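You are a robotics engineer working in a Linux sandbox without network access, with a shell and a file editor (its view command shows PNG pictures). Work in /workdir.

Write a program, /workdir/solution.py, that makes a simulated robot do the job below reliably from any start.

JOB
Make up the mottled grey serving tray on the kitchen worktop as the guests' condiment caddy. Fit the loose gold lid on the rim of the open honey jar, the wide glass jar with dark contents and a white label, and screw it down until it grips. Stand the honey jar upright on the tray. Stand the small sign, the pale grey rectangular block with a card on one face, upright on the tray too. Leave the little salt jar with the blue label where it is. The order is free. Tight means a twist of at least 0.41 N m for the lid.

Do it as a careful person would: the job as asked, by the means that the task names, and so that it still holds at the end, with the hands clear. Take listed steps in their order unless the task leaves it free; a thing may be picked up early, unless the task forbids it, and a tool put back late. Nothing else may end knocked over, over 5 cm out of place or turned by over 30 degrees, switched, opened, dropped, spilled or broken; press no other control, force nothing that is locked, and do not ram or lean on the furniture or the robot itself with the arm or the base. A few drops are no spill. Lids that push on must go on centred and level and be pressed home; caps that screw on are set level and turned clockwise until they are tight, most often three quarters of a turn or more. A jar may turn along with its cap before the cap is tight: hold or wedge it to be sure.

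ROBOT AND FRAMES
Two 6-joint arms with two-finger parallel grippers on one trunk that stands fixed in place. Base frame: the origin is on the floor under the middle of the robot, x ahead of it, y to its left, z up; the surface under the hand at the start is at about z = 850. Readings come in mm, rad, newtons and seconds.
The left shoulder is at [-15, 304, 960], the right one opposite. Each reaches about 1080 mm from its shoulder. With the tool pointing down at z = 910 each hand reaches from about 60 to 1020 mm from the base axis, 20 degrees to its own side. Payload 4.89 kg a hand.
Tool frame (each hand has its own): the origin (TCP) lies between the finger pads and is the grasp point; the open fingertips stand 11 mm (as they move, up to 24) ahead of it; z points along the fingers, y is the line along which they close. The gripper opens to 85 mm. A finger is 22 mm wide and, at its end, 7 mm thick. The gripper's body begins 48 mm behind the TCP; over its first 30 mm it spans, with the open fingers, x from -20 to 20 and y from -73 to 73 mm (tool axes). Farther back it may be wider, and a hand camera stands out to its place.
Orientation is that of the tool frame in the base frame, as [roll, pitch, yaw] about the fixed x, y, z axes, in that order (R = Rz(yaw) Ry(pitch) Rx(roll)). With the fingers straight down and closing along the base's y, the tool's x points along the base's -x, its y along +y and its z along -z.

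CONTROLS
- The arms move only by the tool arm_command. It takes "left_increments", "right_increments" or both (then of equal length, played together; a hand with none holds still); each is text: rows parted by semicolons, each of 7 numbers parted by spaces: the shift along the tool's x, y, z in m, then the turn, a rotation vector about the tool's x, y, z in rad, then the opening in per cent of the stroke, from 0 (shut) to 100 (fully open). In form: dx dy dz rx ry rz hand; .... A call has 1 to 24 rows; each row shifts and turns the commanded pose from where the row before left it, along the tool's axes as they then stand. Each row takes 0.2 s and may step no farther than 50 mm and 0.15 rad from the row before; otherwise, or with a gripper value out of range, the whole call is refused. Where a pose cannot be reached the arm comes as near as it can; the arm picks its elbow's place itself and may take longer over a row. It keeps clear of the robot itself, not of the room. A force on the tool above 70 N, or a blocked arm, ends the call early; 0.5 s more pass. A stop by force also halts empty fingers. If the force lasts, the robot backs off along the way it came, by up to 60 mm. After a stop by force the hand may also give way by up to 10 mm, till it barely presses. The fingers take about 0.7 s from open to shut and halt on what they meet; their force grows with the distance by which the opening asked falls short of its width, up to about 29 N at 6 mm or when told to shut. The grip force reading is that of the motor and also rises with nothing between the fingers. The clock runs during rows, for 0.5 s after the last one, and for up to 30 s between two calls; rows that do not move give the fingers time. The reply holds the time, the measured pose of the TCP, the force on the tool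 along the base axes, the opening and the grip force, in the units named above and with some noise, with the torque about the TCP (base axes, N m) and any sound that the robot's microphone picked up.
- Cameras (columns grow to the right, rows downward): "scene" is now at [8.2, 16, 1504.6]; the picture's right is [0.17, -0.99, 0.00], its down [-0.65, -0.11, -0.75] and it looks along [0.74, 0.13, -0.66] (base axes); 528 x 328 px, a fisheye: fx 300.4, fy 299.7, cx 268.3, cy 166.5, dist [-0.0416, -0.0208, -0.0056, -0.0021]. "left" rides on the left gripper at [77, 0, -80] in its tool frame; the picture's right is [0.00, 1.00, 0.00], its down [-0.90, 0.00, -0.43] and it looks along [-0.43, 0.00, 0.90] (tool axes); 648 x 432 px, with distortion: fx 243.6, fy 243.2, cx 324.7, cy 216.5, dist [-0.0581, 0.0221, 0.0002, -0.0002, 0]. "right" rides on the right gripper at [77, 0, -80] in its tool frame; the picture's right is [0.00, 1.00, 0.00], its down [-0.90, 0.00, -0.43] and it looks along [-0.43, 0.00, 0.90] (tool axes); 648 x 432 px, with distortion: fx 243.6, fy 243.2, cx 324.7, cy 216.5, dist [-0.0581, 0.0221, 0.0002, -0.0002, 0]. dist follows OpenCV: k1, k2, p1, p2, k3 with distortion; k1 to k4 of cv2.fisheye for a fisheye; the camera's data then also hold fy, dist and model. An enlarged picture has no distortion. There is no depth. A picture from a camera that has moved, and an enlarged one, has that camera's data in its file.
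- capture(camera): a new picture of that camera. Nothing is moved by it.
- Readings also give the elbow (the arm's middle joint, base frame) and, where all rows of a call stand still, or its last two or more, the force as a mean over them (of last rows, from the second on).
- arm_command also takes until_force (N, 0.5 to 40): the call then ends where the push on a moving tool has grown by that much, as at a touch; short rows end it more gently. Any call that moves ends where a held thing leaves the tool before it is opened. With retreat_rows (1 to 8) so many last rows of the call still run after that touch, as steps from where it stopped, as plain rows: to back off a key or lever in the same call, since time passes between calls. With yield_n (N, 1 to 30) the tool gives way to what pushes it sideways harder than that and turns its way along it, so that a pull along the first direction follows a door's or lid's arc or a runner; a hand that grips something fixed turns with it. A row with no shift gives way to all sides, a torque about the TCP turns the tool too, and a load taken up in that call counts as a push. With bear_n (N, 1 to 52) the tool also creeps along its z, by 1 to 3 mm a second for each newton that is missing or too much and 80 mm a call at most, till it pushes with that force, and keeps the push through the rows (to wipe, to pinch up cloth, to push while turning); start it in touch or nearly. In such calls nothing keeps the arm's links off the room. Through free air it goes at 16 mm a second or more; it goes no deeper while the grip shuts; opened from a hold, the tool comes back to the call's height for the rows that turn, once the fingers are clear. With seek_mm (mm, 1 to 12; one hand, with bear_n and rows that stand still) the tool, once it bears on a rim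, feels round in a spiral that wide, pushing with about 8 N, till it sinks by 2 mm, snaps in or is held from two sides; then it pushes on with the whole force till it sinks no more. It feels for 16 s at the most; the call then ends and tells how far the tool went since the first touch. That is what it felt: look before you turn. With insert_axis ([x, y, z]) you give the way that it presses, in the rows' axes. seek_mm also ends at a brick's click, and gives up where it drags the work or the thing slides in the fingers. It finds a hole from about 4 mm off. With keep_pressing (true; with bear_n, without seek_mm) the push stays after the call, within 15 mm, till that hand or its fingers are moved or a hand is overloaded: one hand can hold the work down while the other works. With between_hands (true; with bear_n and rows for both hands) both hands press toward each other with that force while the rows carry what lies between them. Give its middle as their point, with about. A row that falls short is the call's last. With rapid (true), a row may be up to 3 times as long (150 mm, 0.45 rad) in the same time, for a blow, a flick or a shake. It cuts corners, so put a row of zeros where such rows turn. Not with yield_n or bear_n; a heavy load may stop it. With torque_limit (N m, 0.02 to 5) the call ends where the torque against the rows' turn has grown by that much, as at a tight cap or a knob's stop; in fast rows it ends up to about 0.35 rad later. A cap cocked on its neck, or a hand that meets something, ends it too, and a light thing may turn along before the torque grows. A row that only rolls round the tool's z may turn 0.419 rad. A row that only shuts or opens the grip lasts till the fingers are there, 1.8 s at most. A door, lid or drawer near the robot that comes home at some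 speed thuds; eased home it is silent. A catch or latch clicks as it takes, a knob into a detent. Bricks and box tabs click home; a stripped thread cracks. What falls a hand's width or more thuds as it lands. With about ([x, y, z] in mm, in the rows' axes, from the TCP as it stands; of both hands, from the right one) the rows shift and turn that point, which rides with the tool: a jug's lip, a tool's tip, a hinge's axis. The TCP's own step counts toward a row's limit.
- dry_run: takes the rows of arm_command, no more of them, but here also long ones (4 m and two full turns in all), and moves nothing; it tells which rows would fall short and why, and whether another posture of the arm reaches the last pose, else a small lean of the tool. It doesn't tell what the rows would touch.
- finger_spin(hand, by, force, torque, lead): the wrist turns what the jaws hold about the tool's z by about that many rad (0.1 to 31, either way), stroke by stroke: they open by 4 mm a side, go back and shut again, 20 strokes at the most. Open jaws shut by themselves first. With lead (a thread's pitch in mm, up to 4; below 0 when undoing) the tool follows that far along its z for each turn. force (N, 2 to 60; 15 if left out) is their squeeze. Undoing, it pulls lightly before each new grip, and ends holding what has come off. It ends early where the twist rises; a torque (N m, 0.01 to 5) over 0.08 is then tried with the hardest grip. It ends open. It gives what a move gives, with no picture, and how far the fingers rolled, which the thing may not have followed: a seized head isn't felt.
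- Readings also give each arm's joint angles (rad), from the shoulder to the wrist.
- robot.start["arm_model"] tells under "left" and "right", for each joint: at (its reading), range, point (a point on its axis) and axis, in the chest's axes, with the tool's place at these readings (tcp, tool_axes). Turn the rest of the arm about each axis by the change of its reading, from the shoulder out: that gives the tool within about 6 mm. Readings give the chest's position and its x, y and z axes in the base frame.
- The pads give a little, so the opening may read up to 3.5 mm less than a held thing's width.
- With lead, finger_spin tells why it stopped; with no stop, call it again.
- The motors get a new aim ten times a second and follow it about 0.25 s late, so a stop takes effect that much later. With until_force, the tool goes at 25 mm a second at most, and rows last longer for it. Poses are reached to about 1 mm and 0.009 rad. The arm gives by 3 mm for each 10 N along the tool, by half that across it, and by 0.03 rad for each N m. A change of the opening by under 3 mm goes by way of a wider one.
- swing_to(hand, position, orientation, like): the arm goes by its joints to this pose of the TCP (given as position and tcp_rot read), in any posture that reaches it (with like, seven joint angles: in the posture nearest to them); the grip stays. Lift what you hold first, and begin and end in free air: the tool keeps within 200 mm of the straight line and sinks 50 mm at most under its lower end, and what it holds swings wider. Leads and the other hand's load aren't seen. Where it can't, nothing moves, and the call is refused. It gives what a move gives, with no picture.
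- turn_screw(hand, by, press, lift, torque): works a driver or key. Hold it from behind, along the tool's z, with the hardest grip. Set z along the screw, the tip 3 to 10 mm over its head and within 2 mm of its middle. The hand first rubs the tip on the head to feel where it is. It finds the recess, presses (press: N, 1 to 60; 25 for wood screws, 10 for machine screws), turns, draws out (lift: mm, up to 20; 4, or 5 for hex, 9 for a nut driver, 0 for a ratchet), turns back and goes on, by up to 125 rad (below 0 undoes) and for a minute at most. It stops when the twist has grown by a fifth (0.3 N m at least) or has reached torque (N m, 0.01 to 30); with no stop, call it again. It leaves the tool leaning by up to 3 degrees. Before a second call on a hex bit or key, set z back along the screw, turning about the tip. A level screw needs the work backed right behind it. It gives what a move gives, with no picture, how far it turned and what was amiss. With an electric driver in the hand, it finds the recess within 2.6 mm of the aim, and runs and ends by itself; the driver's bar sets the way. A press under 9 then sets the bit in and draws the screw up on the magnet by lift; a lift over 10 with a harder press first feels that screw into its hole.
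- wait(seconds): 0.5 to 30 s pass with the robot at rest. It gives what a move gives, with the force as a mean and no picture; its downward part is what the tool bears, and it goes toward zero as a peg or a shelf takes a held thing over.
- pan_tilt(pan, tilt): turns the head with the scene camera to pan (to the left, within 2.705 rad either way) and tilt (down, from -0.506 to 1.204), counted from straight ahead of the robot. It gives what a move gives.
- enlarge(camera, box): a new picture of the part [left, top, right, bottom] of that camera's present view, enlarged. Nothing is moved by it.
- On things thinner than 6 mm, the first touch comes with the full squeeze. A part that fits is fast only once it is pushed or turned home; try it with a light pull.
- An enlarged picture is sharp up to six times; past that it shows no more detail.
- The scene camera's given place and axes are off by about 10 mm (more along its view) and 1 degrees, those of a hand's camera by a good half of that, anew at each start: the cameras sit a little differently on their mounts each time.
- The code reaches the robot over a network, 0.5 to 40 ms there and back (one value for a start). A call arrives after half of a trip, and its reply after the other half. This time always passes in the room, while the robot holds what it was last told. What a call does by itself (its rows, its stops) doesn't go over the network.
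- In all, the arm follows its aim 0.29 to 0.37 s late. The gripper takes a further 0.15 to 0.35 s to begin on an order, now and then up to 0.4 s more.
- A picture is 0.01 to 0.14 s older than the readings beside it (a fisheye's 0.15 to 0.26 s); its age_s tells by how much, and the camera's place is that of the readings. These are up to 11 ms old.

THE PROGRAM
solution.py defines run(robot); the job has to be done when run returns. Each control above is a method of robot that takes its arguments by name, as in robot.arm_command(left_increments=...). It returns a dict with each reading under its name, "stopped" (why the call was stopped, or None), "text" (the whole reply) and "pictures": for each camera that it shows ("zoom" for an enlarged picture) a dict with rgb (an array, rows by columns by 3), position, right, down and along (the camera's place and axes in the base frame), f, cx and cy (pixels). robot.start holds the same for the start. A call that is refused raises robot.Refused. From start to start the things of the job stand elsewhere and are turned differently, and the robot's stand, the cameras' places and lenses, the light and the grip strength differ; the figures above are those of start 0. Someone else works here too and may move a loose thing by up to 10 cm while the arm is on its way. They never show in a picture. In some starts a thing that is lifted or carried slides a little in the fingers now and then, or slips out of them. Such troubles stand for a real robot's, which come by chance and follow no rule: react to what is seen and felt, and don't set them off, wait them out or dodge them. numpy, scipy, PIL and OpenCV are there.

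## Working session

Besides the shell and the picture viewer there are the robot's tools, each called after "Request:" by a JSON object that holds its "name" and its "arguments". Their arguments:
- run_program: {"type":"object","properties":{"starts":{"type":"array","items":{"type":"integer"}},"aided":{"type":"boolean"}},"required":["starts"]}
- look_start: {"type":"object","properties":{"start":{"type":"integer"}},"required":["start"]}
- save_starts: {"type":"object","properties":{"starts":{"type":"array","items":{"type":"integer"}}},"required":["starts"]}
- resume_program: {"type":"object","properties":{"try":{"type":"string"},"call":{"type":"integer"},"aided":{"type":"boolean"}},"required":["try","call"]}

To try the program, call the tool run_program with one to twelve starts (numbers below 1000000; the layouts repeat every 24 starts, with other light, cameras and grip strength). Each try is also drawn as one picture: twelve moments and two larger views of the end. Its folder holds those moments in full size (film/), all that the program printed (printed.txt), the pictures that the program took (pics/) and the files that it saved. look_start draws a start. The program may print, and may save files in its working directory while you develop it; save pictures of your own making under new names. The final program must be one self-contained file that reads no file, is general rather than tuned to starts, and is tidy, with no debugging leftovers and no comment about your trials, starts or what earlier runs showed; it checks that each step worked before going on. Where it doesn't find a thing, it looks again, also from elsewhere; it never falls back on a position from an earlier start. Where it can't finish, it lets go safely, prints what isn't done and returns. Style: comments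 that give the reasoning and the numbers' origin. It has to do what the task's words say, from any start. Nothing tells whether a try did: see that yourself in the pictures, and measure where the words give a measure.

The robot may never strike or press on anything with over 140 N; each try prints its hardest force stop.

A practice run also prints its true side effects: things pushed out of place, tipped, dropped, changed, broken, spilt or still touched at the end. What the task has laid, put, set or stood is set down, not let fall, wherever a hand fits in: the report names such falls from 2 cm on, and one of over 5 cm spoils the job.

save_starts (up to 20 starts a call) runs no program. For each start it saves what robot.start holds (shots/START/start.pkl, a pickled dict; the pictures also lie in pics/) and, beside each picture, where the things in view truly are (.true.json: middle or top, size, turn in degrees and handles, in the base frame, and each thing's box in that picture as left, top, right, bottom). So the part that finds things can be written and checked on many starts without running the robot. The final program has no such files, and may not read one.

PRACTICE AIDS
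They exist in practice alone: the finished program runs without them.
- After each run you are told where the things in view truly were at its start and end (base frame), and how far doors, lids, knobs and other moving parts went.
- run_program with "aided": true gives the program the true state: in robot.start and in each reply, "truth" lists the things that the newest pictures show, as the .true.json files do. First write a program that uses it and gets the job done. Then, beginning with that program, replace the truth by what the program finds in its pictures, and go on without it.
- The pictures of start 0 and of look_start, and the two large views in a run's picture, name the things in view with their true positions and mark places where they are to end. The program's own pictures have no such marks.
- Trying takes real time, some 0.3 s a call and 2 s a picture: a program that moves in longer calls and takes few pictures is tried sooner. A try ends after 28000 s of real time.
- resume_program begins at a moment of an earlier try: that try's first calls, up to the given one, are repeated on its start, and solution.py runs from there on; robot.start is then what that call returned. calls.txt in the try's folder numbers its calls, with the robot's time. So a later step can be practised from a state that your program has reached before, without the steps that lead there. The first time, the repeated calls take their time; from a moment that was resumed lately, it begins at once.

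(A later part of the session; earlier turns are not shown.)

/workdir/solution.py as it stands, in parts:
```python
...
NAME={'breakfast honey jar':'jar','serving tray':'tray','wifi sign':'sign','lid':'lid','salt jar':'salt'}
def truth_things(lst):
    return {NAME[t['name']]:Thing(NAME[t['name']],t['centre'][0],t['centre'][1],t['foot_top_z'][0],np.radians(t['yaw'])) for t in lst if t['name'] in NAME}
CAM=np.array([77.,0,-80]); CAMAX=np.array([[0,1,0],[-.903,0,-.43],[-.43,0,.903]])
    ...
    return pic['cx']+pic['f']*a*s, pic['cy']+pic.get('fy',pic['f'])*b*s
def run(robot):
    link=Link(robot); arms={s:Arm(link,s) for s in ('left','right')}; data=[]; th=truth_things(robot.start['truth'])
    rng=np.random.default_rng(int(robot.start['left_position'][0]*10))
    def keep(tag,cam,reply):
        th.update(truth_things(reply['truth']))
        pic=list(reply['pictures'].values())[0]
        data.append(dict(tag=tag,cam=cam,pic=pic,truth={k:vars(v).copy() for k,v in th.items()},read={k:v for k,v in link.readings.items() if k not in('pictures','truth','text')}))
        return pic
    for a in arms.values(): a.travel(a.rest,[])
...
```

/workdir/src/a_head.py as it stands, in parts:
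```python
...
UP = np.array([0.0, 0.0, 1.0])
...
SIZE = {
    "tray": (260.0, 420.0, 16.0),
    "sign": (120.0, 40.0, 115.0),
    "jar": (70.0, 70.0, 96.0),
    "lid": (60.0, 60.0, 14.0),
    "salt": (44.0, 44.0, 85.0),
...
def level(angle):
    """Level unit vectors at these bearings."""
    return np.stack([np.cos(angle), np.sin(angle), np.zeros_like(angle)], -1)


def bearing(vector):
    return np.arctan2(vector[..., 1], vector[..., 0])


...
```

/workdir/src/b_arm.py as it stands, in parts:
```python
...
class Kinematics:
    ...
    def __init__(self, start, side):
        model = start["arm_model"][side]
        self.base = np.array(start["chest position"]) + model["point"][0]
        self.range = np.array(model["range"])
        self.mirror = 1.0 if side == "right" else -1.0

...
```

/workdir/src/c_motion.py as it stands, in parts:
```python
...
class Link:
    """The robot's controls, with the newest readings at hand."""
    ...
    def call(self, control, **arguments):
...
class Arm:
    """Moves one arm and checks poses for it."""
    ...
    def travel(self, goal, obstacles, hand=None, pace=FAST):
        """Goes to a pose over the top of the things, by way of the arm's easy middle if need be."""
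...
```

Request:
{"name": "run_program", "arguments": {"starts": [24,25,26,28,29,31,32,37,40,45,46,47], "aided": true}}

```text
start 24: the program ran to its end; ended at 28 s after 24 calls; force stops 0; side effects: none; picture: runs/009_start24/film.png
truly, at the start (base frame, mm): breakfast honey jar middle [716.0, -174.0, 898.0], turned -50.0 degrees; serving tray middle [1052.0, -221.0, 858.0], turned -42.0 degrees; wifi sign middle [903.0, -2.0, 907.0], turned -78.0 degrees; lid middle [615.0, -290.0, 857.0], turned -45.0 degrees; salt jar middle [748.0, -341.0, 892.0], turned -45.0 degrees
truly, at the end (base frame, mm): breakfast honey jar middle [716.0, -174.0, 898.0], turned -50.0 degrees; serving tray middle [1052.0, -221.0, 858.0], turned -42.0 degrees; wifi sign middle [903.0, -2.0, 907.0], turned -78.0 degrees; salt jar middle [748.0, -341.0, 892.0], turned -45.0 degrees; back right burner knob middle [325.0, 502.0, 760.0], turned to 0.0 degrees (shut 0.0, open 160.0); front right burner knob middle [368.0, 460.0, 760.0], turned to 0.0 degrees (shut 0.0, open 160.0); lid middle [615.0, -290.0, 857.0], turned -45.0 degrees; glass hob lid middle [637.0, 963.0, 1175.0], turned to 90.0 degrees (shut 0.0, open 90.0); oven dial middle [155.0, 672.0, 760.0], turned to 0.0 degrees (shut 0.0, open 190.0)
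truly, parts that move: back right burner knob turns from 0 (shut) to 160 (open) degrees: 0 at the start, 0 to 0 on the way, 0 at the end; back left burner knob turns from 0 (shut) to 160 (open) degrees: 0 at the start, 0 to 0 on the way, 0 at the end; front right burner knob turns from 0 (shut) to 160 (open) degrees: 0 at the start, 0 to 0 on the way, 0 at the end; front left burner knob turns from 0 (shut) to 160 (open) degrees: 0 at the start, 0 to 0 on the way, 0 at the end; oven timer turns from 0 (shut) to 200 (open) degrees: 0 at the start, 0 to 0 on the way, 0 at the end; glass hob lid turns from 0 (shut) to 90 (open) degrees: 90 at the start, 90 to 90 on the way, 90 at the end; oven dial turns from 0 (shut) to 190 (open) degrees: 0 at the start, 0 to 0 on the way, 0 at the end; kitchen tap spout turns from 0 (shut) to 60 (open) degrees: 0 at the start, 0 to 0 on the way, 0 at the end

start 25: the program ran to its end; ended at 28 s after 24 calls; force stops 0; side effects: none; picture: runs/009_start25/film.png
truly, at the start (base frame, mm): breakfast honey jar middle [700.0, -341.0, 898.0], turned -58.0 degrees; serving tray middle [994.0, -244.0, 858.0], turned -40.0 degrees; wifi sign middle [808.0, -106.0, 907.0], turned -177.0 degrees; salt jar middle [704.0, -449.0, 892.0], turned -45.0 degrees; lid middle [615.0, -290.0, 857.0], turned -45.0 degrees; kitchen tap spout middle [431.0, -919.0, 1146.0], turned to 0.0 degrees (shut 0.0, open 60.0)
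truly, at the end (base frame, mm): breakfast honey jar middle [700.0, -341.0, 898.0], turned -58.0 degrees; serving tray middle [994.0, -244.0, 858.0], turned -40.0 degrees; wifi sign middle [808.0, -106.0, 907.0], turned -177.0 degrees; lid middle [615.0, -290.0, 857.0], turned -45.0 degrees; back right burner knob middle [325.0, 502.0, 760.0], turned to 0.0 degrees (shut 0.0, open 160.0); front right burner knob middle [368.0, 460.0, 760.0], turned to 0.0 degrees (shut 0.0, open 160.0); salt jar middle [704.0, -449.0, 892.0], turned -45.0 degrees; glass hob lid middle [637.0, 963.0, 1175.0], turned to 90.0 degrees (shut 0.0, open 90.0)
truly, parts that move: kitchen tap spout turns from 0 (shut) to 60 (open) degrees: 0 at the start, 0 to 0 on the way, 0 at the end; back right burner knob turns from 0 (shut) to 160 (open) degrees: 0 at the start, 0 to 0 on the way, 0 at the end; back left burner knob turns from 0 (shut) to 160 (open) degrees: 0 at the start, 0 to 0 on the way, 0 at the end; front right burner knob turns from 0 (shut) to 160 (open) degrees: 0 at the start, 0 to 0 on the way, 0 at the end; front left burner knob turns from 0 (shut) to 160 (open) degrees: 0 at the start, 0 to 0 on the way, 0 at the end; oven timer turns from 0 (shut) to 200 (open) degrees: 0 at the start, 0 to 0 on the way, 0 at the end; glass hob lid turns from 0 (shut) to 90 (open) degrees: 90 at the start, 90 to 90 on the way, 90 at the end; oven dial turns from 0 (shut) to 190 (open) degrees: 0 at the start, 0 to 0 on the way, 0 at the end

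start 26: the program ran to its end; ended at 34 s after 24 calls; force stops 0; side effects: none; picture: runs/009_start26/film.png
truly, at the start (base frame, mm): breakfast honey jar middle [858.0, -177.0, 898.0], turned -36.0 degrees; serving tray middle [1072.0, -257.0, 858.0], turned 128.0 degrees; wifi sign middle [916.0, -23.0, 907.0], turned -107.0 degrees; lid middle [651.0, -325.0, 857.0], turned -45.0 degrees; salt jar middle [783.0, -376.0, 892.0], turned -45.0 degrees
truly, at the end (base frame, mm): breakfast honey jar middle [858.0, -177.0, 898.0], turned -36.0 degrees; serving tray middle [1072.0, -257.0, 858.0], turned 128.0 degrees; wifi sign middle [916.0, -23.0, 907.0], turned -107.0 degrees; salt jar middle [783.0, -376.0, 892.0], turned -45.0 degrees; back left burner knob middle [318.0, 509.0, 760.0], turned to 0.0 degrees (shut 0.0, open 160.0); back right burner knob middle [361.0, 467.0, 760.0], turned to 0.0 degrees (shut 0.0, open 160.0); front right burner knob middle [403.0, 424.0, 760.0], turned to 0.0 degrees (shut 0.0, open 160.0); lid middle [651.0, -325.0, 857.0], turned -45.0 degrees; oven dial middle [191.0, 637.0, 760.0], turned to 0.0 degrees (shut 0.0, open 190.0); glass hob lid middle [672.0, 927.0, 1175.0], turned to 90.0 degrees (shut 0.0, open 90.0)
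truly, parts that move: back left burner knob turns from 0 (shut) to 160 (open) degrees: 0 at the start, 0 to 0 on the way, 0 at the end; back right burner knob turns from 0 (shut) to 160 (open) degrees: 0 at the start, 0 to 0 on the way, 0 at the end; front left burner knob turns from 0 (shut) to 160 (open) degrees: 0 at the start, 0 to 0 on the way, 0 at the end; front right burner knob turns from 0 (shut) to 160 (open) degrees: 0 at the start, 0 to 0 on the way, 0 at the end; oven timer turns from 0 (shut) to 200 (open) degrees: 0 at the start, 0 to 0 on the way, 0 at the end; glass hob lid turns from 0 (shut) to 90 (open) degrees: 90 at the start, 90 to 90 on the way, 90 at the end; kitchen tap spout turns from 0 (shut) to 60 (open) degrees: 0 at the start, 0 to 0 on the way, 0 at the end; oven dial turns from 0 (shut) to 190 (open) degrees: 0 at the start, 0 to 0 on the way, 0 at the end

start 28: the program ran to its end; ended at 28 s after 24 calls; force stops 0; side effects: none; picture: runs/009_start28/film.png
truly, at the start (base frame, mm): breakfast honey jar middle [803.0, -129.0, 898.0], turned -20.0 degrees; serving tray middle [1042.0, -330.0, 858.0], turned 143.0 degrees; wifi sign middle [949.0, -40.0, 907.0], turned -130.0 degrees; salt jar middle [717.0, -392.0, 892.0], turned -45.0 degrees; lid middle [686.0, -290.0, 857.0], turned -45.0 degrees
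truly, at the end (base frame, mm): breakfast honey jar middle [803.0, -129.0, 898.0], turned -20.0 degrees; serving tray middle [1042.0, -330.0, 858.0], turned 143.0 degrees; wifi sign middle [949.0, -40.0, 907.0], turned -130.0 degrees; back left burner knob middle [354.0, 545.0, 760.0], turned to 0.0 degrees (shut 0.0, open 160.0); back right burner knob middle [396.0, 502.0, 760.0], turned to 0.0 degrees (shut 0.0, open 160.0); front left burner knob middle [311.0, 587.0, 760.0], turned to 0.0 degrees (shut 0.0, open 160.0); front right burner knob middle [439.0, 460.0, 760.0], turned to 0.0 degrees (shut 0.0, open 160.0); oven timer middle [269.0, 629.0, 760.0], turned to 0.0 degrees (shut 0.0, open 200.0); lid middle [686.0, -290.0, 857.0], turned -45.0 degrees; salt jar middle [717.0, -392.0, 892.0], turned -45.0 degrees; glass hob lid middle [708.0, 962.0, 1175.0], turned to 90.0 degrees (shut 0.0, open 90.0)
truly, parts that move: back left burner knob turns from 0 (shut) to 160 (open) degrees: 0 at the start, 0 to 0 on the way, 0 at the end; back right burner knob turns from 0 (shut) to 160 (open) degrees: 0 at the start, 0 to 0 on the way, 0 at the end; front left burner knob turns from 0 (shut) to 160 (open) degrees: 0 at the start, 0 to 0 on the way, 0 at the end; front right burner knob turns from 0 (shut) to 160 (open) degrees: 0 at the start, 0 to 0 on the way, 0 at the end; oven timer turns from 0 (shut) to 200 (open) degrees: 0 at the start, 0 to 0 on the way, 0 at the end; oven dial turns from 0 (shut) to 190 (open) degrees: 0 at the start, 0 to 0 on the way, 0 at the end; glass hob lid turns from 0 (shut) to 90 (open) degrees: 90 at the start, 90 to 90 on the way, 90 at the end; kitchen tap spout turns from 0 (shut) to 60 (open) degrees: 0 at the start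, 0 to 0 on the way, 0 at the end

start 29: the program ran to its end; ended at 34 s after 25 calls; force stops 0; side effects: none; picture: runs/009_start29/film.png
truly, at the start (base frame, mm): breakfast honey jar middle [704.0, -199.0, 898.0], turned 57.0 degrees; serving tray middle [1088.0, -203.0, 858.0], turned -57.0 degrees; wifi sign middle [871.0, 24.0, 907.0], turned -76.0 degrees; lid middle [615.0, -290.0, 857.0], turned -45.0 degrees; salt jar middle [724.0, -365.0, 892.0], turned -45.0 degrees
truly, at the end (base frame, mm): breakfast honey jar middle [704.0, -199.0, 898.0], turned 57.0 degrees; serving tray middle [1088.0, -203.0, 858.0], turned -57.0 degrees; wifi sign middle [871.0, 24.0, 907.0], turned -76.0 degrees; scouring paste tub middle [646.0, -808.0, 899.0], turned -115.0 degrees; kitchen tap spout middle [431.0, -919.0, 1146.0], turned to 0.0 degrees (shut 0.0, open 60.0); washing-up liquid bottle middle [577.0, -887.0, 940.0], turned -115.0 degrees; lighter trigger middle [978.0, 323.0, 872.0], slid to -0.0 (shut 0.0, open 3.0); salt jar middle [724.0, -365.0, 892.0], turned -45.0 degrees; kitchen tap lever middle [452.0, -1024.0, 925.0], turned to -0.0 degrees (shut 0.0, open 40.0); lid middle [615.0, -290.0, 857.0], turned -45.0 degrees; gas lighter middle [949.0, 303.0, 860.0], turned -145.0 degrees
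truly, parts that move: back right burner knob turns from 0 (shut) to 160 (open) degrees: 0 at the start, 0 to 0 on the way, 0 at the end; back left burner knob turns from 0 (shut) to 160 (open) degrees: 0 at the start, 0 to 0 on the way, 0 at the end; front right burner knob turns from 0 (shut) to 160 (open) degrees: 0 at the start, 0 to 0 on the way, 0 at the end; front left burner knob turns from 0 (shut) to 160 (open) degrees: 0 at the start, 0 to 0 on the way, 0 at the end; glass hob lid turns from 0 (shut) to 90 (open) degrees: 90 at the start, 90 to 90 on the way, 90 at the end; oven timer turns from 0 (shut) to 200 (open) degrees: 0 at the start, 0 to 0 on the way, 0 at the end; kitchen tap spout turns from 0 (shut) to 60 (open) degrees: 0 at the start, 0 to 0 on the way, 0 at the end; kitchen tap lever turns from 0 (shut) to 40 (open) degrees: -0 at the start, -0 to -0 on the way, -0 at the end

start 31: the program ran to its end; ended at 34 s after 25 calls; force stops 0; side effects: none; picture: runs/009_start31/film.png
truly, at the start (base frame, mm): breakfast honey jar middle [710.0, -184.0, 898.0], turned 106.0 degrees; serving tray middle [1073.0, -145.0, 858.0], turned 132.0 degrees; wifi sign middle [867.0, 81.0, 907.0], turned 151.0 degrees; lid middle [615.0, -290.0, 857.0], turned -45.0 degrees; salt jar middle [786.0, -303.0, 892.0], turned -45.0 degrees
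truly, at the end (base frame, mm): breakfast honey jar middle [710.0, -184.0, 898.0], turned 106.0 degrees; serving tray middle [1073.0, -145.0, 858.0], turned 132.0 degrees; wifi sign middle [867.0, 81.0, 907.0], turned 151.0 degrees; scouring paste tub middle [646.0, -808.0, 899.0], turned -115.0 degrees; washing-up liquid bottle middle [576.0, -887.0, 940.0], turned -115.0 degrees; lighter trigger middle [978.0, 323.0, 872.0], slid to -0.0 (shut 0.0, open 3.0); gas lighter middle [949.0, 303.0, 860.0], turned -145.0 degrees; kitchen tap lever middle [452.0, -1024.0, 925.0], turned to -0.0 degrees (shut 0.0, open 40.0); lid middle [615.0, -290.0, 857.0], turned -45.0 degrees; coffee maker lid middle [1286.0, 131.0, 1081.0], turned to -0.0 degrees (shut 0.0, open 85.0); coffee jug middle [1261.0, 102.0, 941.0], turned -15.0 degrees; salt jar middle [786.0, -303.0, 892.0], turned -45.0 degrees
truly, parts that move: back right burner knob turns from 0 (shut) to 160 (open) degrees: 0 at the start, 0 to 0 on the way, 0 at the end; back left burner knob turns from 0 (shut) to 160 (open) degrees: 0 at the start, 0 to 0 on the way, 0 at the end; front right burner knob turns from 0 (shut) to 160 (open) degrees: 0 at the start, 0 to 0 on the way, 0 at the end; front left burner knob turns from 0 (shut) to 160 (open) degrees: 0 at the start, 0 to 0 on the way, 0 at the end; oven timer turns from 0 (shut) to 200 (open) degrees: 0 at the start, 0 to 0 on the way, 0 at the end; glass hob lid turns from 0 (shut) to 90 (open) degrees: 90 at the start, 90 to 90 on the way, 90 at the end; oven dial turns from 0 (shut) to 190 (open) degrees: 0 at the start, 0 to 0 on the way, 0 at the end; kitchen tap spout turns from 0 (shut) to 60 (open) degrees: 0 at the start, 0 to 0 on the way,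 0 at the end

start 32: the program ran to its end; ended at 29 s after 24 calls; force stops 0; side effects: none; picture: runs/009_start32/film.png
truly, at the start (base frame, mm): breakfast honey jar middle [697.0, -172.0, 898.0], turned -3.0 degrees; serving tray middle [901.0, -428.0, 858.0], turned 134.0 degrees; wifi sign middle [967.0, -75.0, 907.0], turned 17.0 degrees; salt jar middle [644.0, -445.0, 892.0], turned -45.0 degrees; lid middle [615.0, -290.0, 857.0], turned -45.0 degrees; lid middle [577.0, -887.0, 1019.0], turned -115.0 degrees; scouring paste tub middle [646.0, -808.0, 899.0], turned -115.0 degrees
truly, at the end (base frame, mm): breakfast honey jar middle [697.0, -172.0, 898.0], turned -3.0 degrees; serving tray middle [901.0, -428.0, 858.0], turned 134.0 degrees; wifi sign middle [967.0, -75.0, 907.0], turned 17.0 degrees; back right burner knob middle [325.0, 502.0, 760.0], turned to 0.0 degrees (shut 0.0, open 160.0); front right burner knob middle [368.0, 460.0, 760.0], turned to 0.0 degrees (shut 0.0, open 160.0); back left burner knob middle [283.0, 545.0, 760.0], turned to 0.0 degrees (shut 0.0, open 160.0); lid middle [615.0, -290.0, 857.0], turned -45.0 degrees; glass hob lid middle [637.0, 963.0, 1175.0], turned to 90.0 degrees (shut 0.0, open 90.0)
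truly, parts that move: back right burner knob turns from 0 (shut) to 160 (open) degrees: 0 at the start, 0 to 0 on the way, 0 at the end; front right burner knob turns from 0 (shut) to 160 (open) degrees: 0 at the start, 0 to 0 on the way, 0 at the end; back left burner knob turns from 0 (shut) to 160 (open) degrees: 0 at the start, 0 to 0 on the way, 0 at the end; front left burner knob turns from 0 (shut) to 160 (open) degrees: 0 at the start, 0 to 0 on the way, 0 at the end; oven timer turns from 0 (shut) to 200 (open) degrees: 0 at the start, 0 to 0 on the way, 0 at the end; glass hob lid turns from 0 (shut) to 90 (open) degrees: 90 at the start, 90 to 90 on the way, 90 at the end; kitchen tap spout turns from 0 (shut) to 60 (open) degrees: 0 at the start, 0 to 0 on the way, 0 at the end; kitchen tap lever turns from 0 (shut) to 40 (open) degrees: -0 at the start, -0 to -0 on the way, -0 at the end

start 37: the program ran to its end; ended at 27 s after 24 calls; force stops 0; side effects: none; picture: runs/009_start37/film.png
truly, at the start (base frame, mm): breakfast honey jar middle [595.0, 401.0, 898.0], turned 126.0 degrees; serving tray middle [850.0, 613.0, 858.0], turned 3.0 degrees; wifi sign middle [560.0, 560.0, 907.0], turned 159.0 degrees; lid middle [590.0, 230.0, 857.0], turned 0.0 degrees
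truly, at the end (base frame, mm): breakfast honey jar middle [595.0, 401.0, 898.0], turned 126.0 degrees; serving tray middle [850.0, 613.0, 858.0], turned 3.0 degrees; wifi sign middle [560.0, 560.0, 907.0], turned 159.0 degrees; salt jar middle [720.0, 313.0, 892.0], turned 0.0 degrees; lid middle [590.0, 230.0, 857.0], turned 0.0 degrees
truly, parts that move: lighter trigger slides from 0 (shut) to 3 (open) mm: -0 at the start, -0 to -0 on the way, -0 at the end

start 40: the program ran to its end; ended at 29 s after 24 calls; force stops 0; side effects: none; picture: runs/009_start40/film.png
truly, at the start (base frame, mm): breakfast honey jar middle [694.0, 412.0, 898.0], turned -65.0 degrees; serving tray middle [896.0, 480.0, 858.0], turned 3.0 degrees; wifi sign middle [606.0, 566.0, 907.0], turned 59.0 degrees
truly, at the end (base frame, mm): breakfast honey jar middle [694.0, 412.0, 898.0], turned -65.0 degrees; serving tray middle [896.0, 480.0, 858.0], turned 3.0 degrees; wifi sign middle [606.0, 566.0, 907.0], turned 59.0 degrees; lid middle [590.0, 230.0, 857.0], turned 0.0 degrees; salt jar middle [766.0, 180.0, 892.0], turned 0.0 degrees
truly, parts that move: lighter trigger slides from 0 (shut) to 3 (open) mm: -0 at the start, -0 to -0 on the way, -0 at the end

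start 45: the program ran to its end; ended at 26 s after 24 calls; force stops 0; side effects: none; picture: runs/009_start45/film.png
truly, at the start (base frame, mm): breakfast honey jar middle [604.0, 360.0, 898.0], turned -127.0 degrees; serving tray middle [874.0, 493.0, 858.0], turned 7.0 degrees; wifi sign middle [598.0, 476.0, 907.0], turned -14.0 degrees; lid middle [590.0, 230.0, 857.0], turned 0.0 degrees; salt jar middle [720.0, 211.0, 892.0], turned 0.0 degrees
truly, at the end (base frame, mm): breakfast honey jar middle [604.0, 360.0, 898.0], turned -127.0 degrees; serving tray middle [874.0, 493.0, 858.0], turned 7.0 degrees; wifi sign middle [598.0, 476.0, 907.0], turned -14.0 degrees; salt jar middle [720.0, 211.0, 892.0], turned 0.0 degrees; lid middle [590.0, 230.0, 857.0], turned 0.0 degrees
truly, parts that move: lighter trigger slides from 0 (shut) to 3 (open) mm: -0 at the start, -0 to -0 on the way, -0 at the end

start 46: the program ran to its end; ended at 28 s after 24 calls; force stops 0; side effects: none; picture: runs/009_start46/film.png
truly, at the start (base frame, mm): breakfast honey jar middle [686.0, 276.0, 898.0], turned -53.0 degrees; serving tray middle [825.0, 563.0, 858.0], turned 175.0 degrees; wifi sign middle [626.0, 643.0, 907.0], turned 84.0 degrees; salt jar middle [669.0, 180.0, 892.0], turned 0.0 degrees; lid middle [590.0, 230.0, 857.0], turned 0.0 degrees
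truly, at the end (base frame, mm): breakfast honey jar middle [686.0, 276.0, 898.0], turned -53.0 degrees; serving tray middle [825.0, 563.0, 858.0], turned 175.0 degrees; wifi sign middle [626.0, 643.0, 907.0], turned 84.0 degrees; lid middle [590.0, 230.0, 857.0], turned 0.0 degrees; salt jar middle [669.0, 180.0, 892.0], turned 0.0 degrees
truly, parts that move: lighter trigger slides from 0 (shut) to 3 (open) mm: -0 at the start, -0 to -0 on the way, -0 at the end

start 47: the program ran to its end; ended at 26 s after 24 calls; force stops 0; side effects: none; picture: runs/009_start47/film.png
truly, at the start (base frame, mm): breakfast honey jar middle [549.0, 423.0, 898.0], turned -131.0 degrees; serving tray middle [794.0, 485.0, 858.0], turned -177.0 degrees; wifi sign middle [518.0, 626.0, 907.0], turned -129.0 degrees; lid middle [590.0, 230.0, 857.0], turned 0.0 degrees; salt jar middle [778.0, 180.0, 892.0], turned 0.0 degrees
truly, at the end (base frame, mm): breakfast honey jar middle [549.0, 423.0, 898.0], turned -131.0 degrees; serving tray middle [794.0, 485.0, 858.0], turned -177.0 degrees; wifi sign middle [518.0, 626.0, 907.0], turned -129.0 degrees; lid middle [590.0, 230.0, 857.0], turned 0.0 degrees
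truly, parts that move: lighter trigger slides from 0 (shut) to 3 (open) mm: -0 at the start, -0 to -0 on the way, -0 at the end
```

```bash
cd /workdir; cat > ds.py <<'E'
import glob,pickle,numpy as np,cv2
def load(pat='runs/00[89]_*/data.pkl'):
    out=[]
    for f in sorted(glob.glob(pat)):
        D=pickle.load(open(f,'rb')); tr={}
        for d in D:
            for k,v in d['truth'].items():
                if v['z']<900: tr[k]=v
        for d in D: d['truth']=tr; d['run']=f.split('/')[1]; out.append(d)
    return out
def sheet(ims,cols,name,w=None):
    if w: ims=[cv2.resize(i,(w,int(i.shape[0]*w/i.shape[1])),interpolation=cv2.INTER_AREA) for i in ims]
    H=max(i.shape[0] for i in ims);W=max(i.shape[1] for i in ims)
    ims=[np.pad(i if i.ndim==3 else np.dstack([i]*3),((0,H-i.shape[0]),(0,W-i.shape[1]),(0,0))) for i in ims]
    ims+=[ims[0]*0]*(-len(ims)%cols)
    cv2.imwrite(name,np.vstack([np.hstack(ims[i:i+cols]) for i in range(0,len(ims),cols)])[:,:,::-1])
E
python3 -c "
from ds import *
D=load()
sheet([d['pic']['rgb'][90:440] for d in D if d['tag']=='zoom'][1:],3,'pics/a.png')
"
```

```text
(no output)
```

View /workdir/pics/a.png

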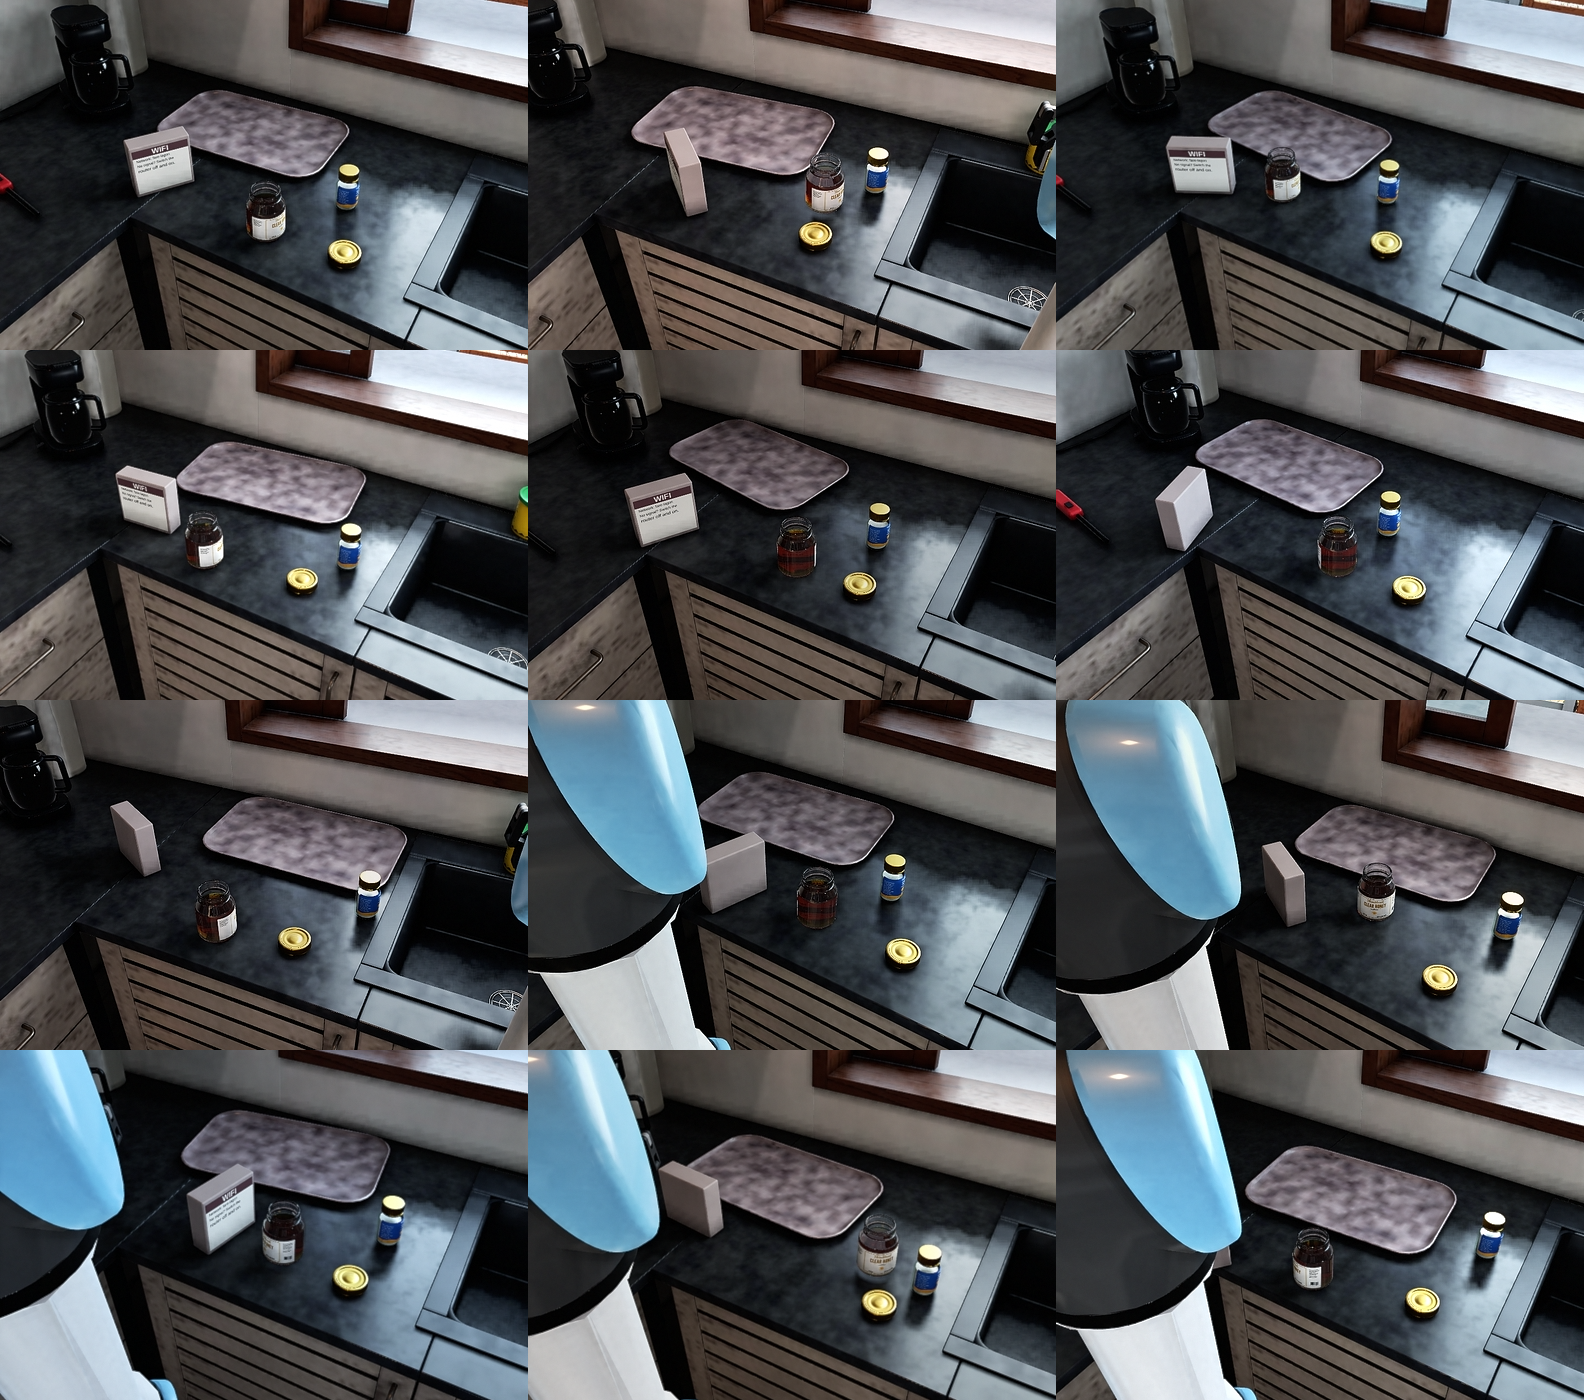

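```bash
cd /workdir; python3 -c "
from ds import *
D=load()
runs=['009_start25','009_start31','009_start37','009_start46','009_start47']
ims=[]
for r in runs:
    ds=[d for d in D if d['run']==r]
    j=[d for d in ds if d['tag']=='jar']
    ims+=[j[0]['pic']['rgb'],j[1]['pic']['rgb']]+[d['pic']['rgb'] for d in ds if d['tag'] in('lid','sign_wide')]
sheet(ims,4,'pics/a.png',400)
"
```

```text
(no output)
```

View /workdir/pics/a.png

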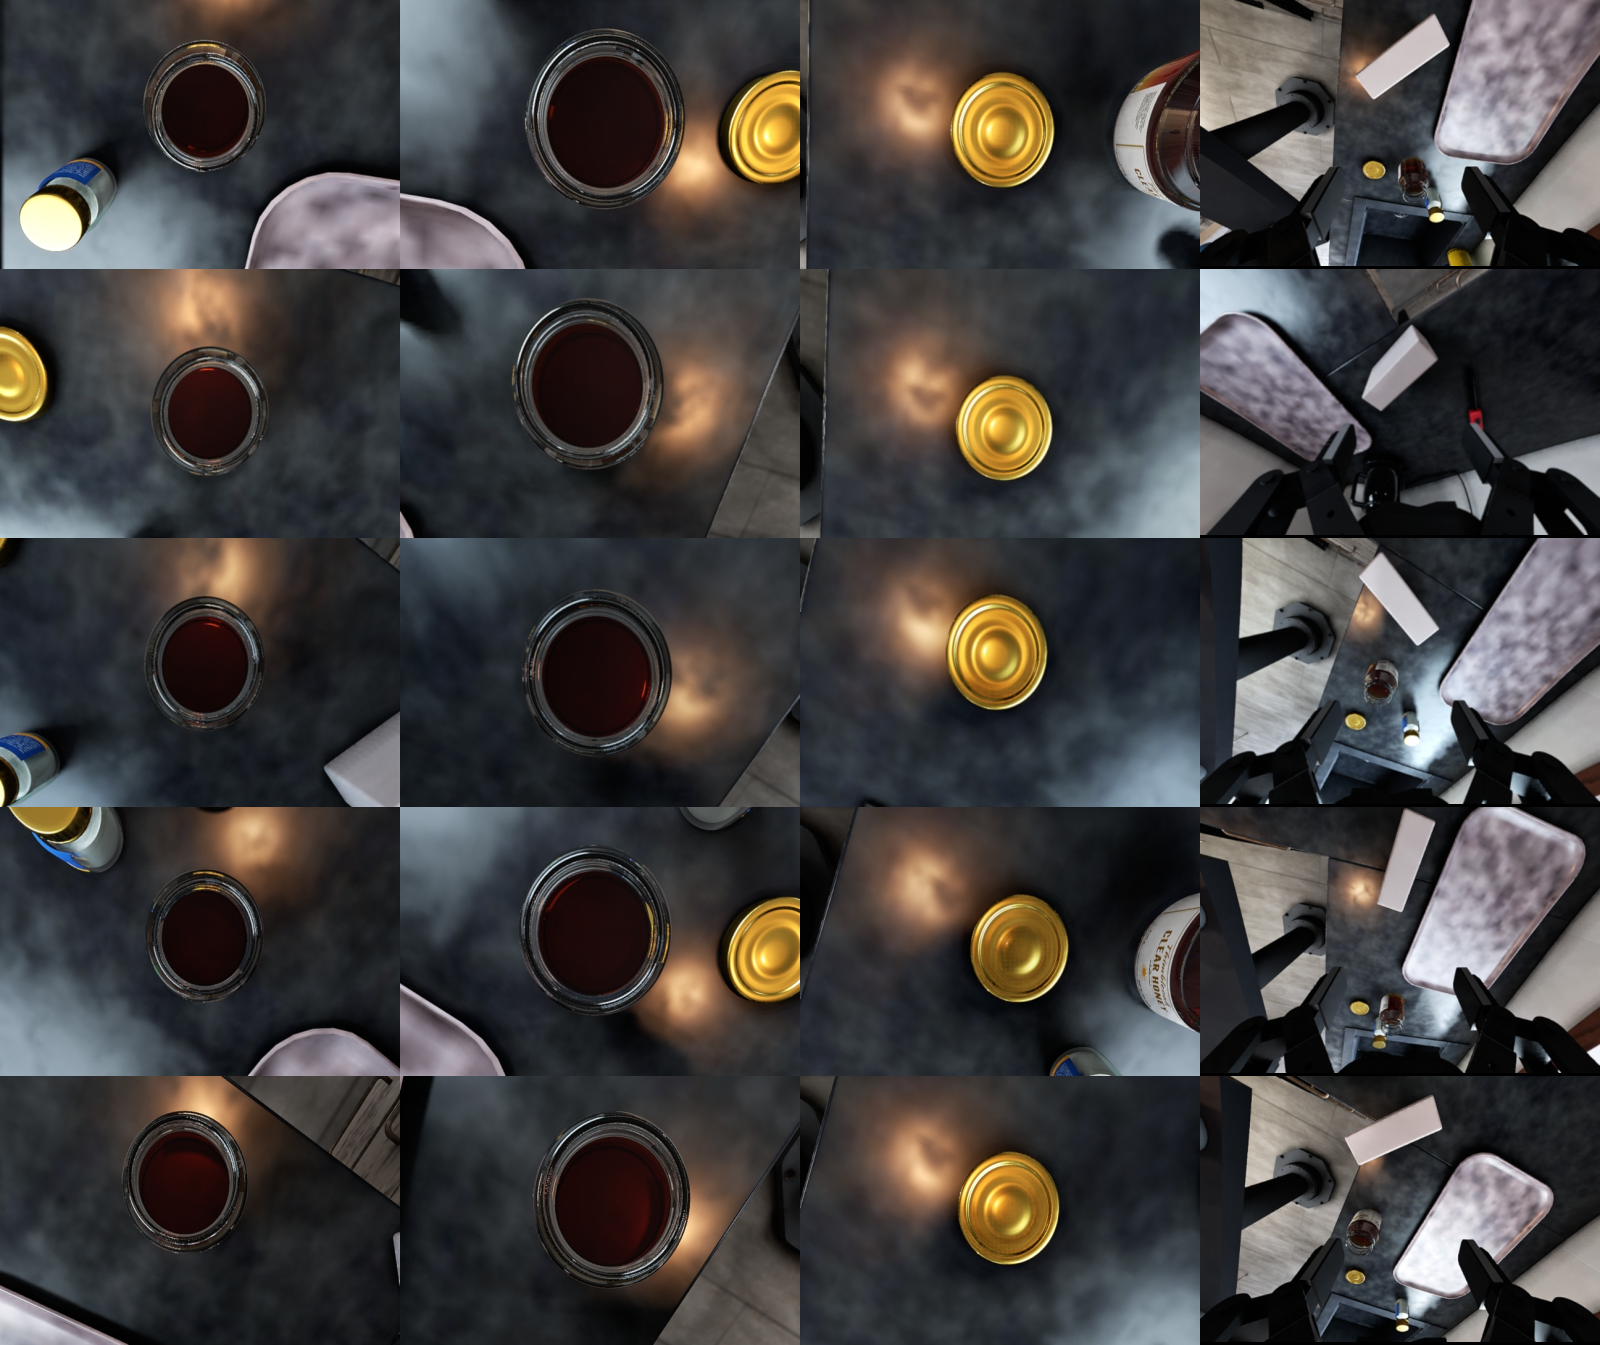

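```bash
cd /workdir; cp exp.py exp_data.py; python3 - <<'E'
s=open('exp_data.py').read()
s=s[:s.index('def run(robot)')]
open('exp_common.py','w').write(s.replace("if t['name'] in NAME}","if t['name'] in NAME and t['centre'][2]<1010 and (t['name']!='lid' or t['size'][0]>50)}"))
E
cat > exp.py <<'E'
def run(robot):
    link=Link(robot); arms={s:Arm(link,s) for s in ('left','right')}; th=truth_things(robot.start['truth']); out={}
    for a in arms.values(): a.travel(a.rest,[])
    for k in ('jar','salt','lid'):
        p=th[k].foot+UP*SIZE[k][2]/2
        link.call('pan_tilt',pan=float(bearing(p)),tilt=float(np.arctan2(1510-p[2],np.hypot(*p[:2]))))
        out[k]=(link.call('enlarge',camera='scene',box=[234,132,302,200])['pictures']['zoom'],vars(th[k]))
    pickle.dump(out,open('prof.pkl','wb'))
E
cat src/a_head.py src/b_arm.py src/c_motion.py exp_common.py exp.py > solution.py
```

```text
(no output)
```

Request:
{"name": "run_program", "arguments": {"starts": [10], "aided": true}}

```text
start 10: the program ran to its end; ended at 10 s after 8 calls; force stops 0; side effects: none; picture: runs/010_start10/film.png
truly, at the start (base frame, mm): breakfast honey jar middle [607.0, -181.0, 898.0], turned -45.0 degrees; serving tray middle [953.0, -319.0, 858.0], turned -42.0 degrees; wifi sign middle [822.0, -41.0, 907.0], turned 43.0 degrees; salt jar middle [649.0, -440.0, 892.0], turned -45.0 degrees; lid middle [615.0, -290.0, 857.0], turned -45.0 degrees
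truly, at the end (base frame, mm): breakfast honey jar middle [607.0, -181.0, 898.0], turned -45.0 degrees; serving tray middle [953.0, -319.0, 858.0], turned -42.0 degrees; wifi sign middle [822.0, -41.0, 907.0], turned 43.0 degrees; scouring paste tub middle [646.0, -808.0, 899.0], turned -115.0 degrees; kitchen tap spout middle [431.0, -919.0, 1146.0], turned to 0.0 degrees (shut 0.0, open 60.0); washing-up liquid bottle middle [577.0, -887.0, 940.0], turned -115.0 degrees; salt jar middle [649.0, -440.0, 892.0], turned -45.0 degrees; back right burner knob middle [325.0, 502.0, 760.0], turned to 0.0 degrees (shut 0.0, open 160.0); front right burner knob middle [368.0, 460.0, 760.0], turned to 0.0 degrees (shut 0.0, open 160.0); back left burner knob middle [283.0, 545.0, 760.0], turned to 0.0 degrees (shut 0.0, open 160.0); front left burner knob middle [240.0, 587.0, 760.0], turned to 0.0 degrees (shut 0.0, open 160.0); oven timer middle [198.0, 630.0, 760.0], turned to 0.0 degrees (shut 0.0, open 200.0); glass hob lid middle [637.0, 963.0, 1175.0], turned to 90.0 degrees (shut 0.0, open 90.0); kitchen tap lever middle [452.0, -1024.0, 925.0], turned to -0.0 degrees (shut 0.0, open 40.0); lid middle [615.0, -290.0, 857.0], turned -45.0 degrees
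truly, parts that move: back right burner knob turns from 0 (shut) to 160 (open) degrees: 0 at the start, 0 to 0 on the way, 0 at the end; front right burner knob turns from 0 (shut) to 160 (open) degrees: 0 at the start, 0 to 0 on the way, 0 at the end; back left burner knob turns from 0 (shut) to 160 (open) degrees: 0 at the start, 0 to 0 on the way, 0 at the end; front left burner knob turns from 0 (shut) to 160 (open) degrees: 0 at the start, 0 to 0 on the way, 0 at the end; oven timer turns from 0 (shut) to 200 (open) degrees: 0 at the start, 0 to 0 on the way, 0 at the end; glass hob lid turns from 0 (shut) to 90 (open) degrees: 90 at the start, 90 to 90 on the way, 90 at the end; oven dial turns from 0 (shut) to 190 (open) degrees: 0 at the start, 0 to 0 on the way, 0 at the end; kitchen tap spout turns from 0 (shut) to 60 (open) degrees: 0 at the start, 0 to 0 on the way, 0 at the end
```

```bash
cd /workdir; cat > t_prof.py <<'E'
from ds import *
exec(open('src/a_head.py').read())
out=pickle.load(open(glob.glob('runs/010*/prof.pkl')[0],'rb')); ims=[]
for k,(p,t) in out.items():
    foot=np.array([t['x'],t['y'],t['z']]); d=foot-p['position']; side=level(bearing(d)-np.pi/2)
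    print(k,'elev',np.degrees(np.arctan2(-d[2],np.hypot(*d[:2]))),p['f'])
    r,z=np.meshgrid(np.arange(-65,65,.25),np.arange(150,-60,-.25)); P=foot+r[...,None]*side+z[...,None]*UP-p['position']
    u=p['cx']+p['f']*(P@p['right'])/(P@p['along']); v=p['cy']+p['f']*(P@p['down'])/(P@p['along'])
    im=cv2.remap(p['rgb'],u.astype('f4'),v.astype('f4'),cv2.INTER_CUBIC); im=(255*(im/255)**.6).astype('u1')
    for zz in range(-50,150,10): y=(150-zz)*4; cv2.line(im,(0,y),(40,y),(0,255,0)); cv2.line(im,(480,y),(520,y),(0,255,0)); cv2.putText(im,str(zz),(0,y-2),0,.4,(0,255,0))
    for rr in range(-60,65,10): x=(rr+65)*4; cv2.line(im,(x,0),(x,20),(0,255,0)); cv2.putText(im,str(rr),(x,30),0,.4,(0,255,0))
    ims.append(im)
sheet(ims,3,'pics/a.png')
E
python3 t_prof.py
```

```text
jar elev 46.19455832446575 1969.7
salt elev 41.00797686901459 1969.7
lid elev 44.3372265994753 1969.7
```

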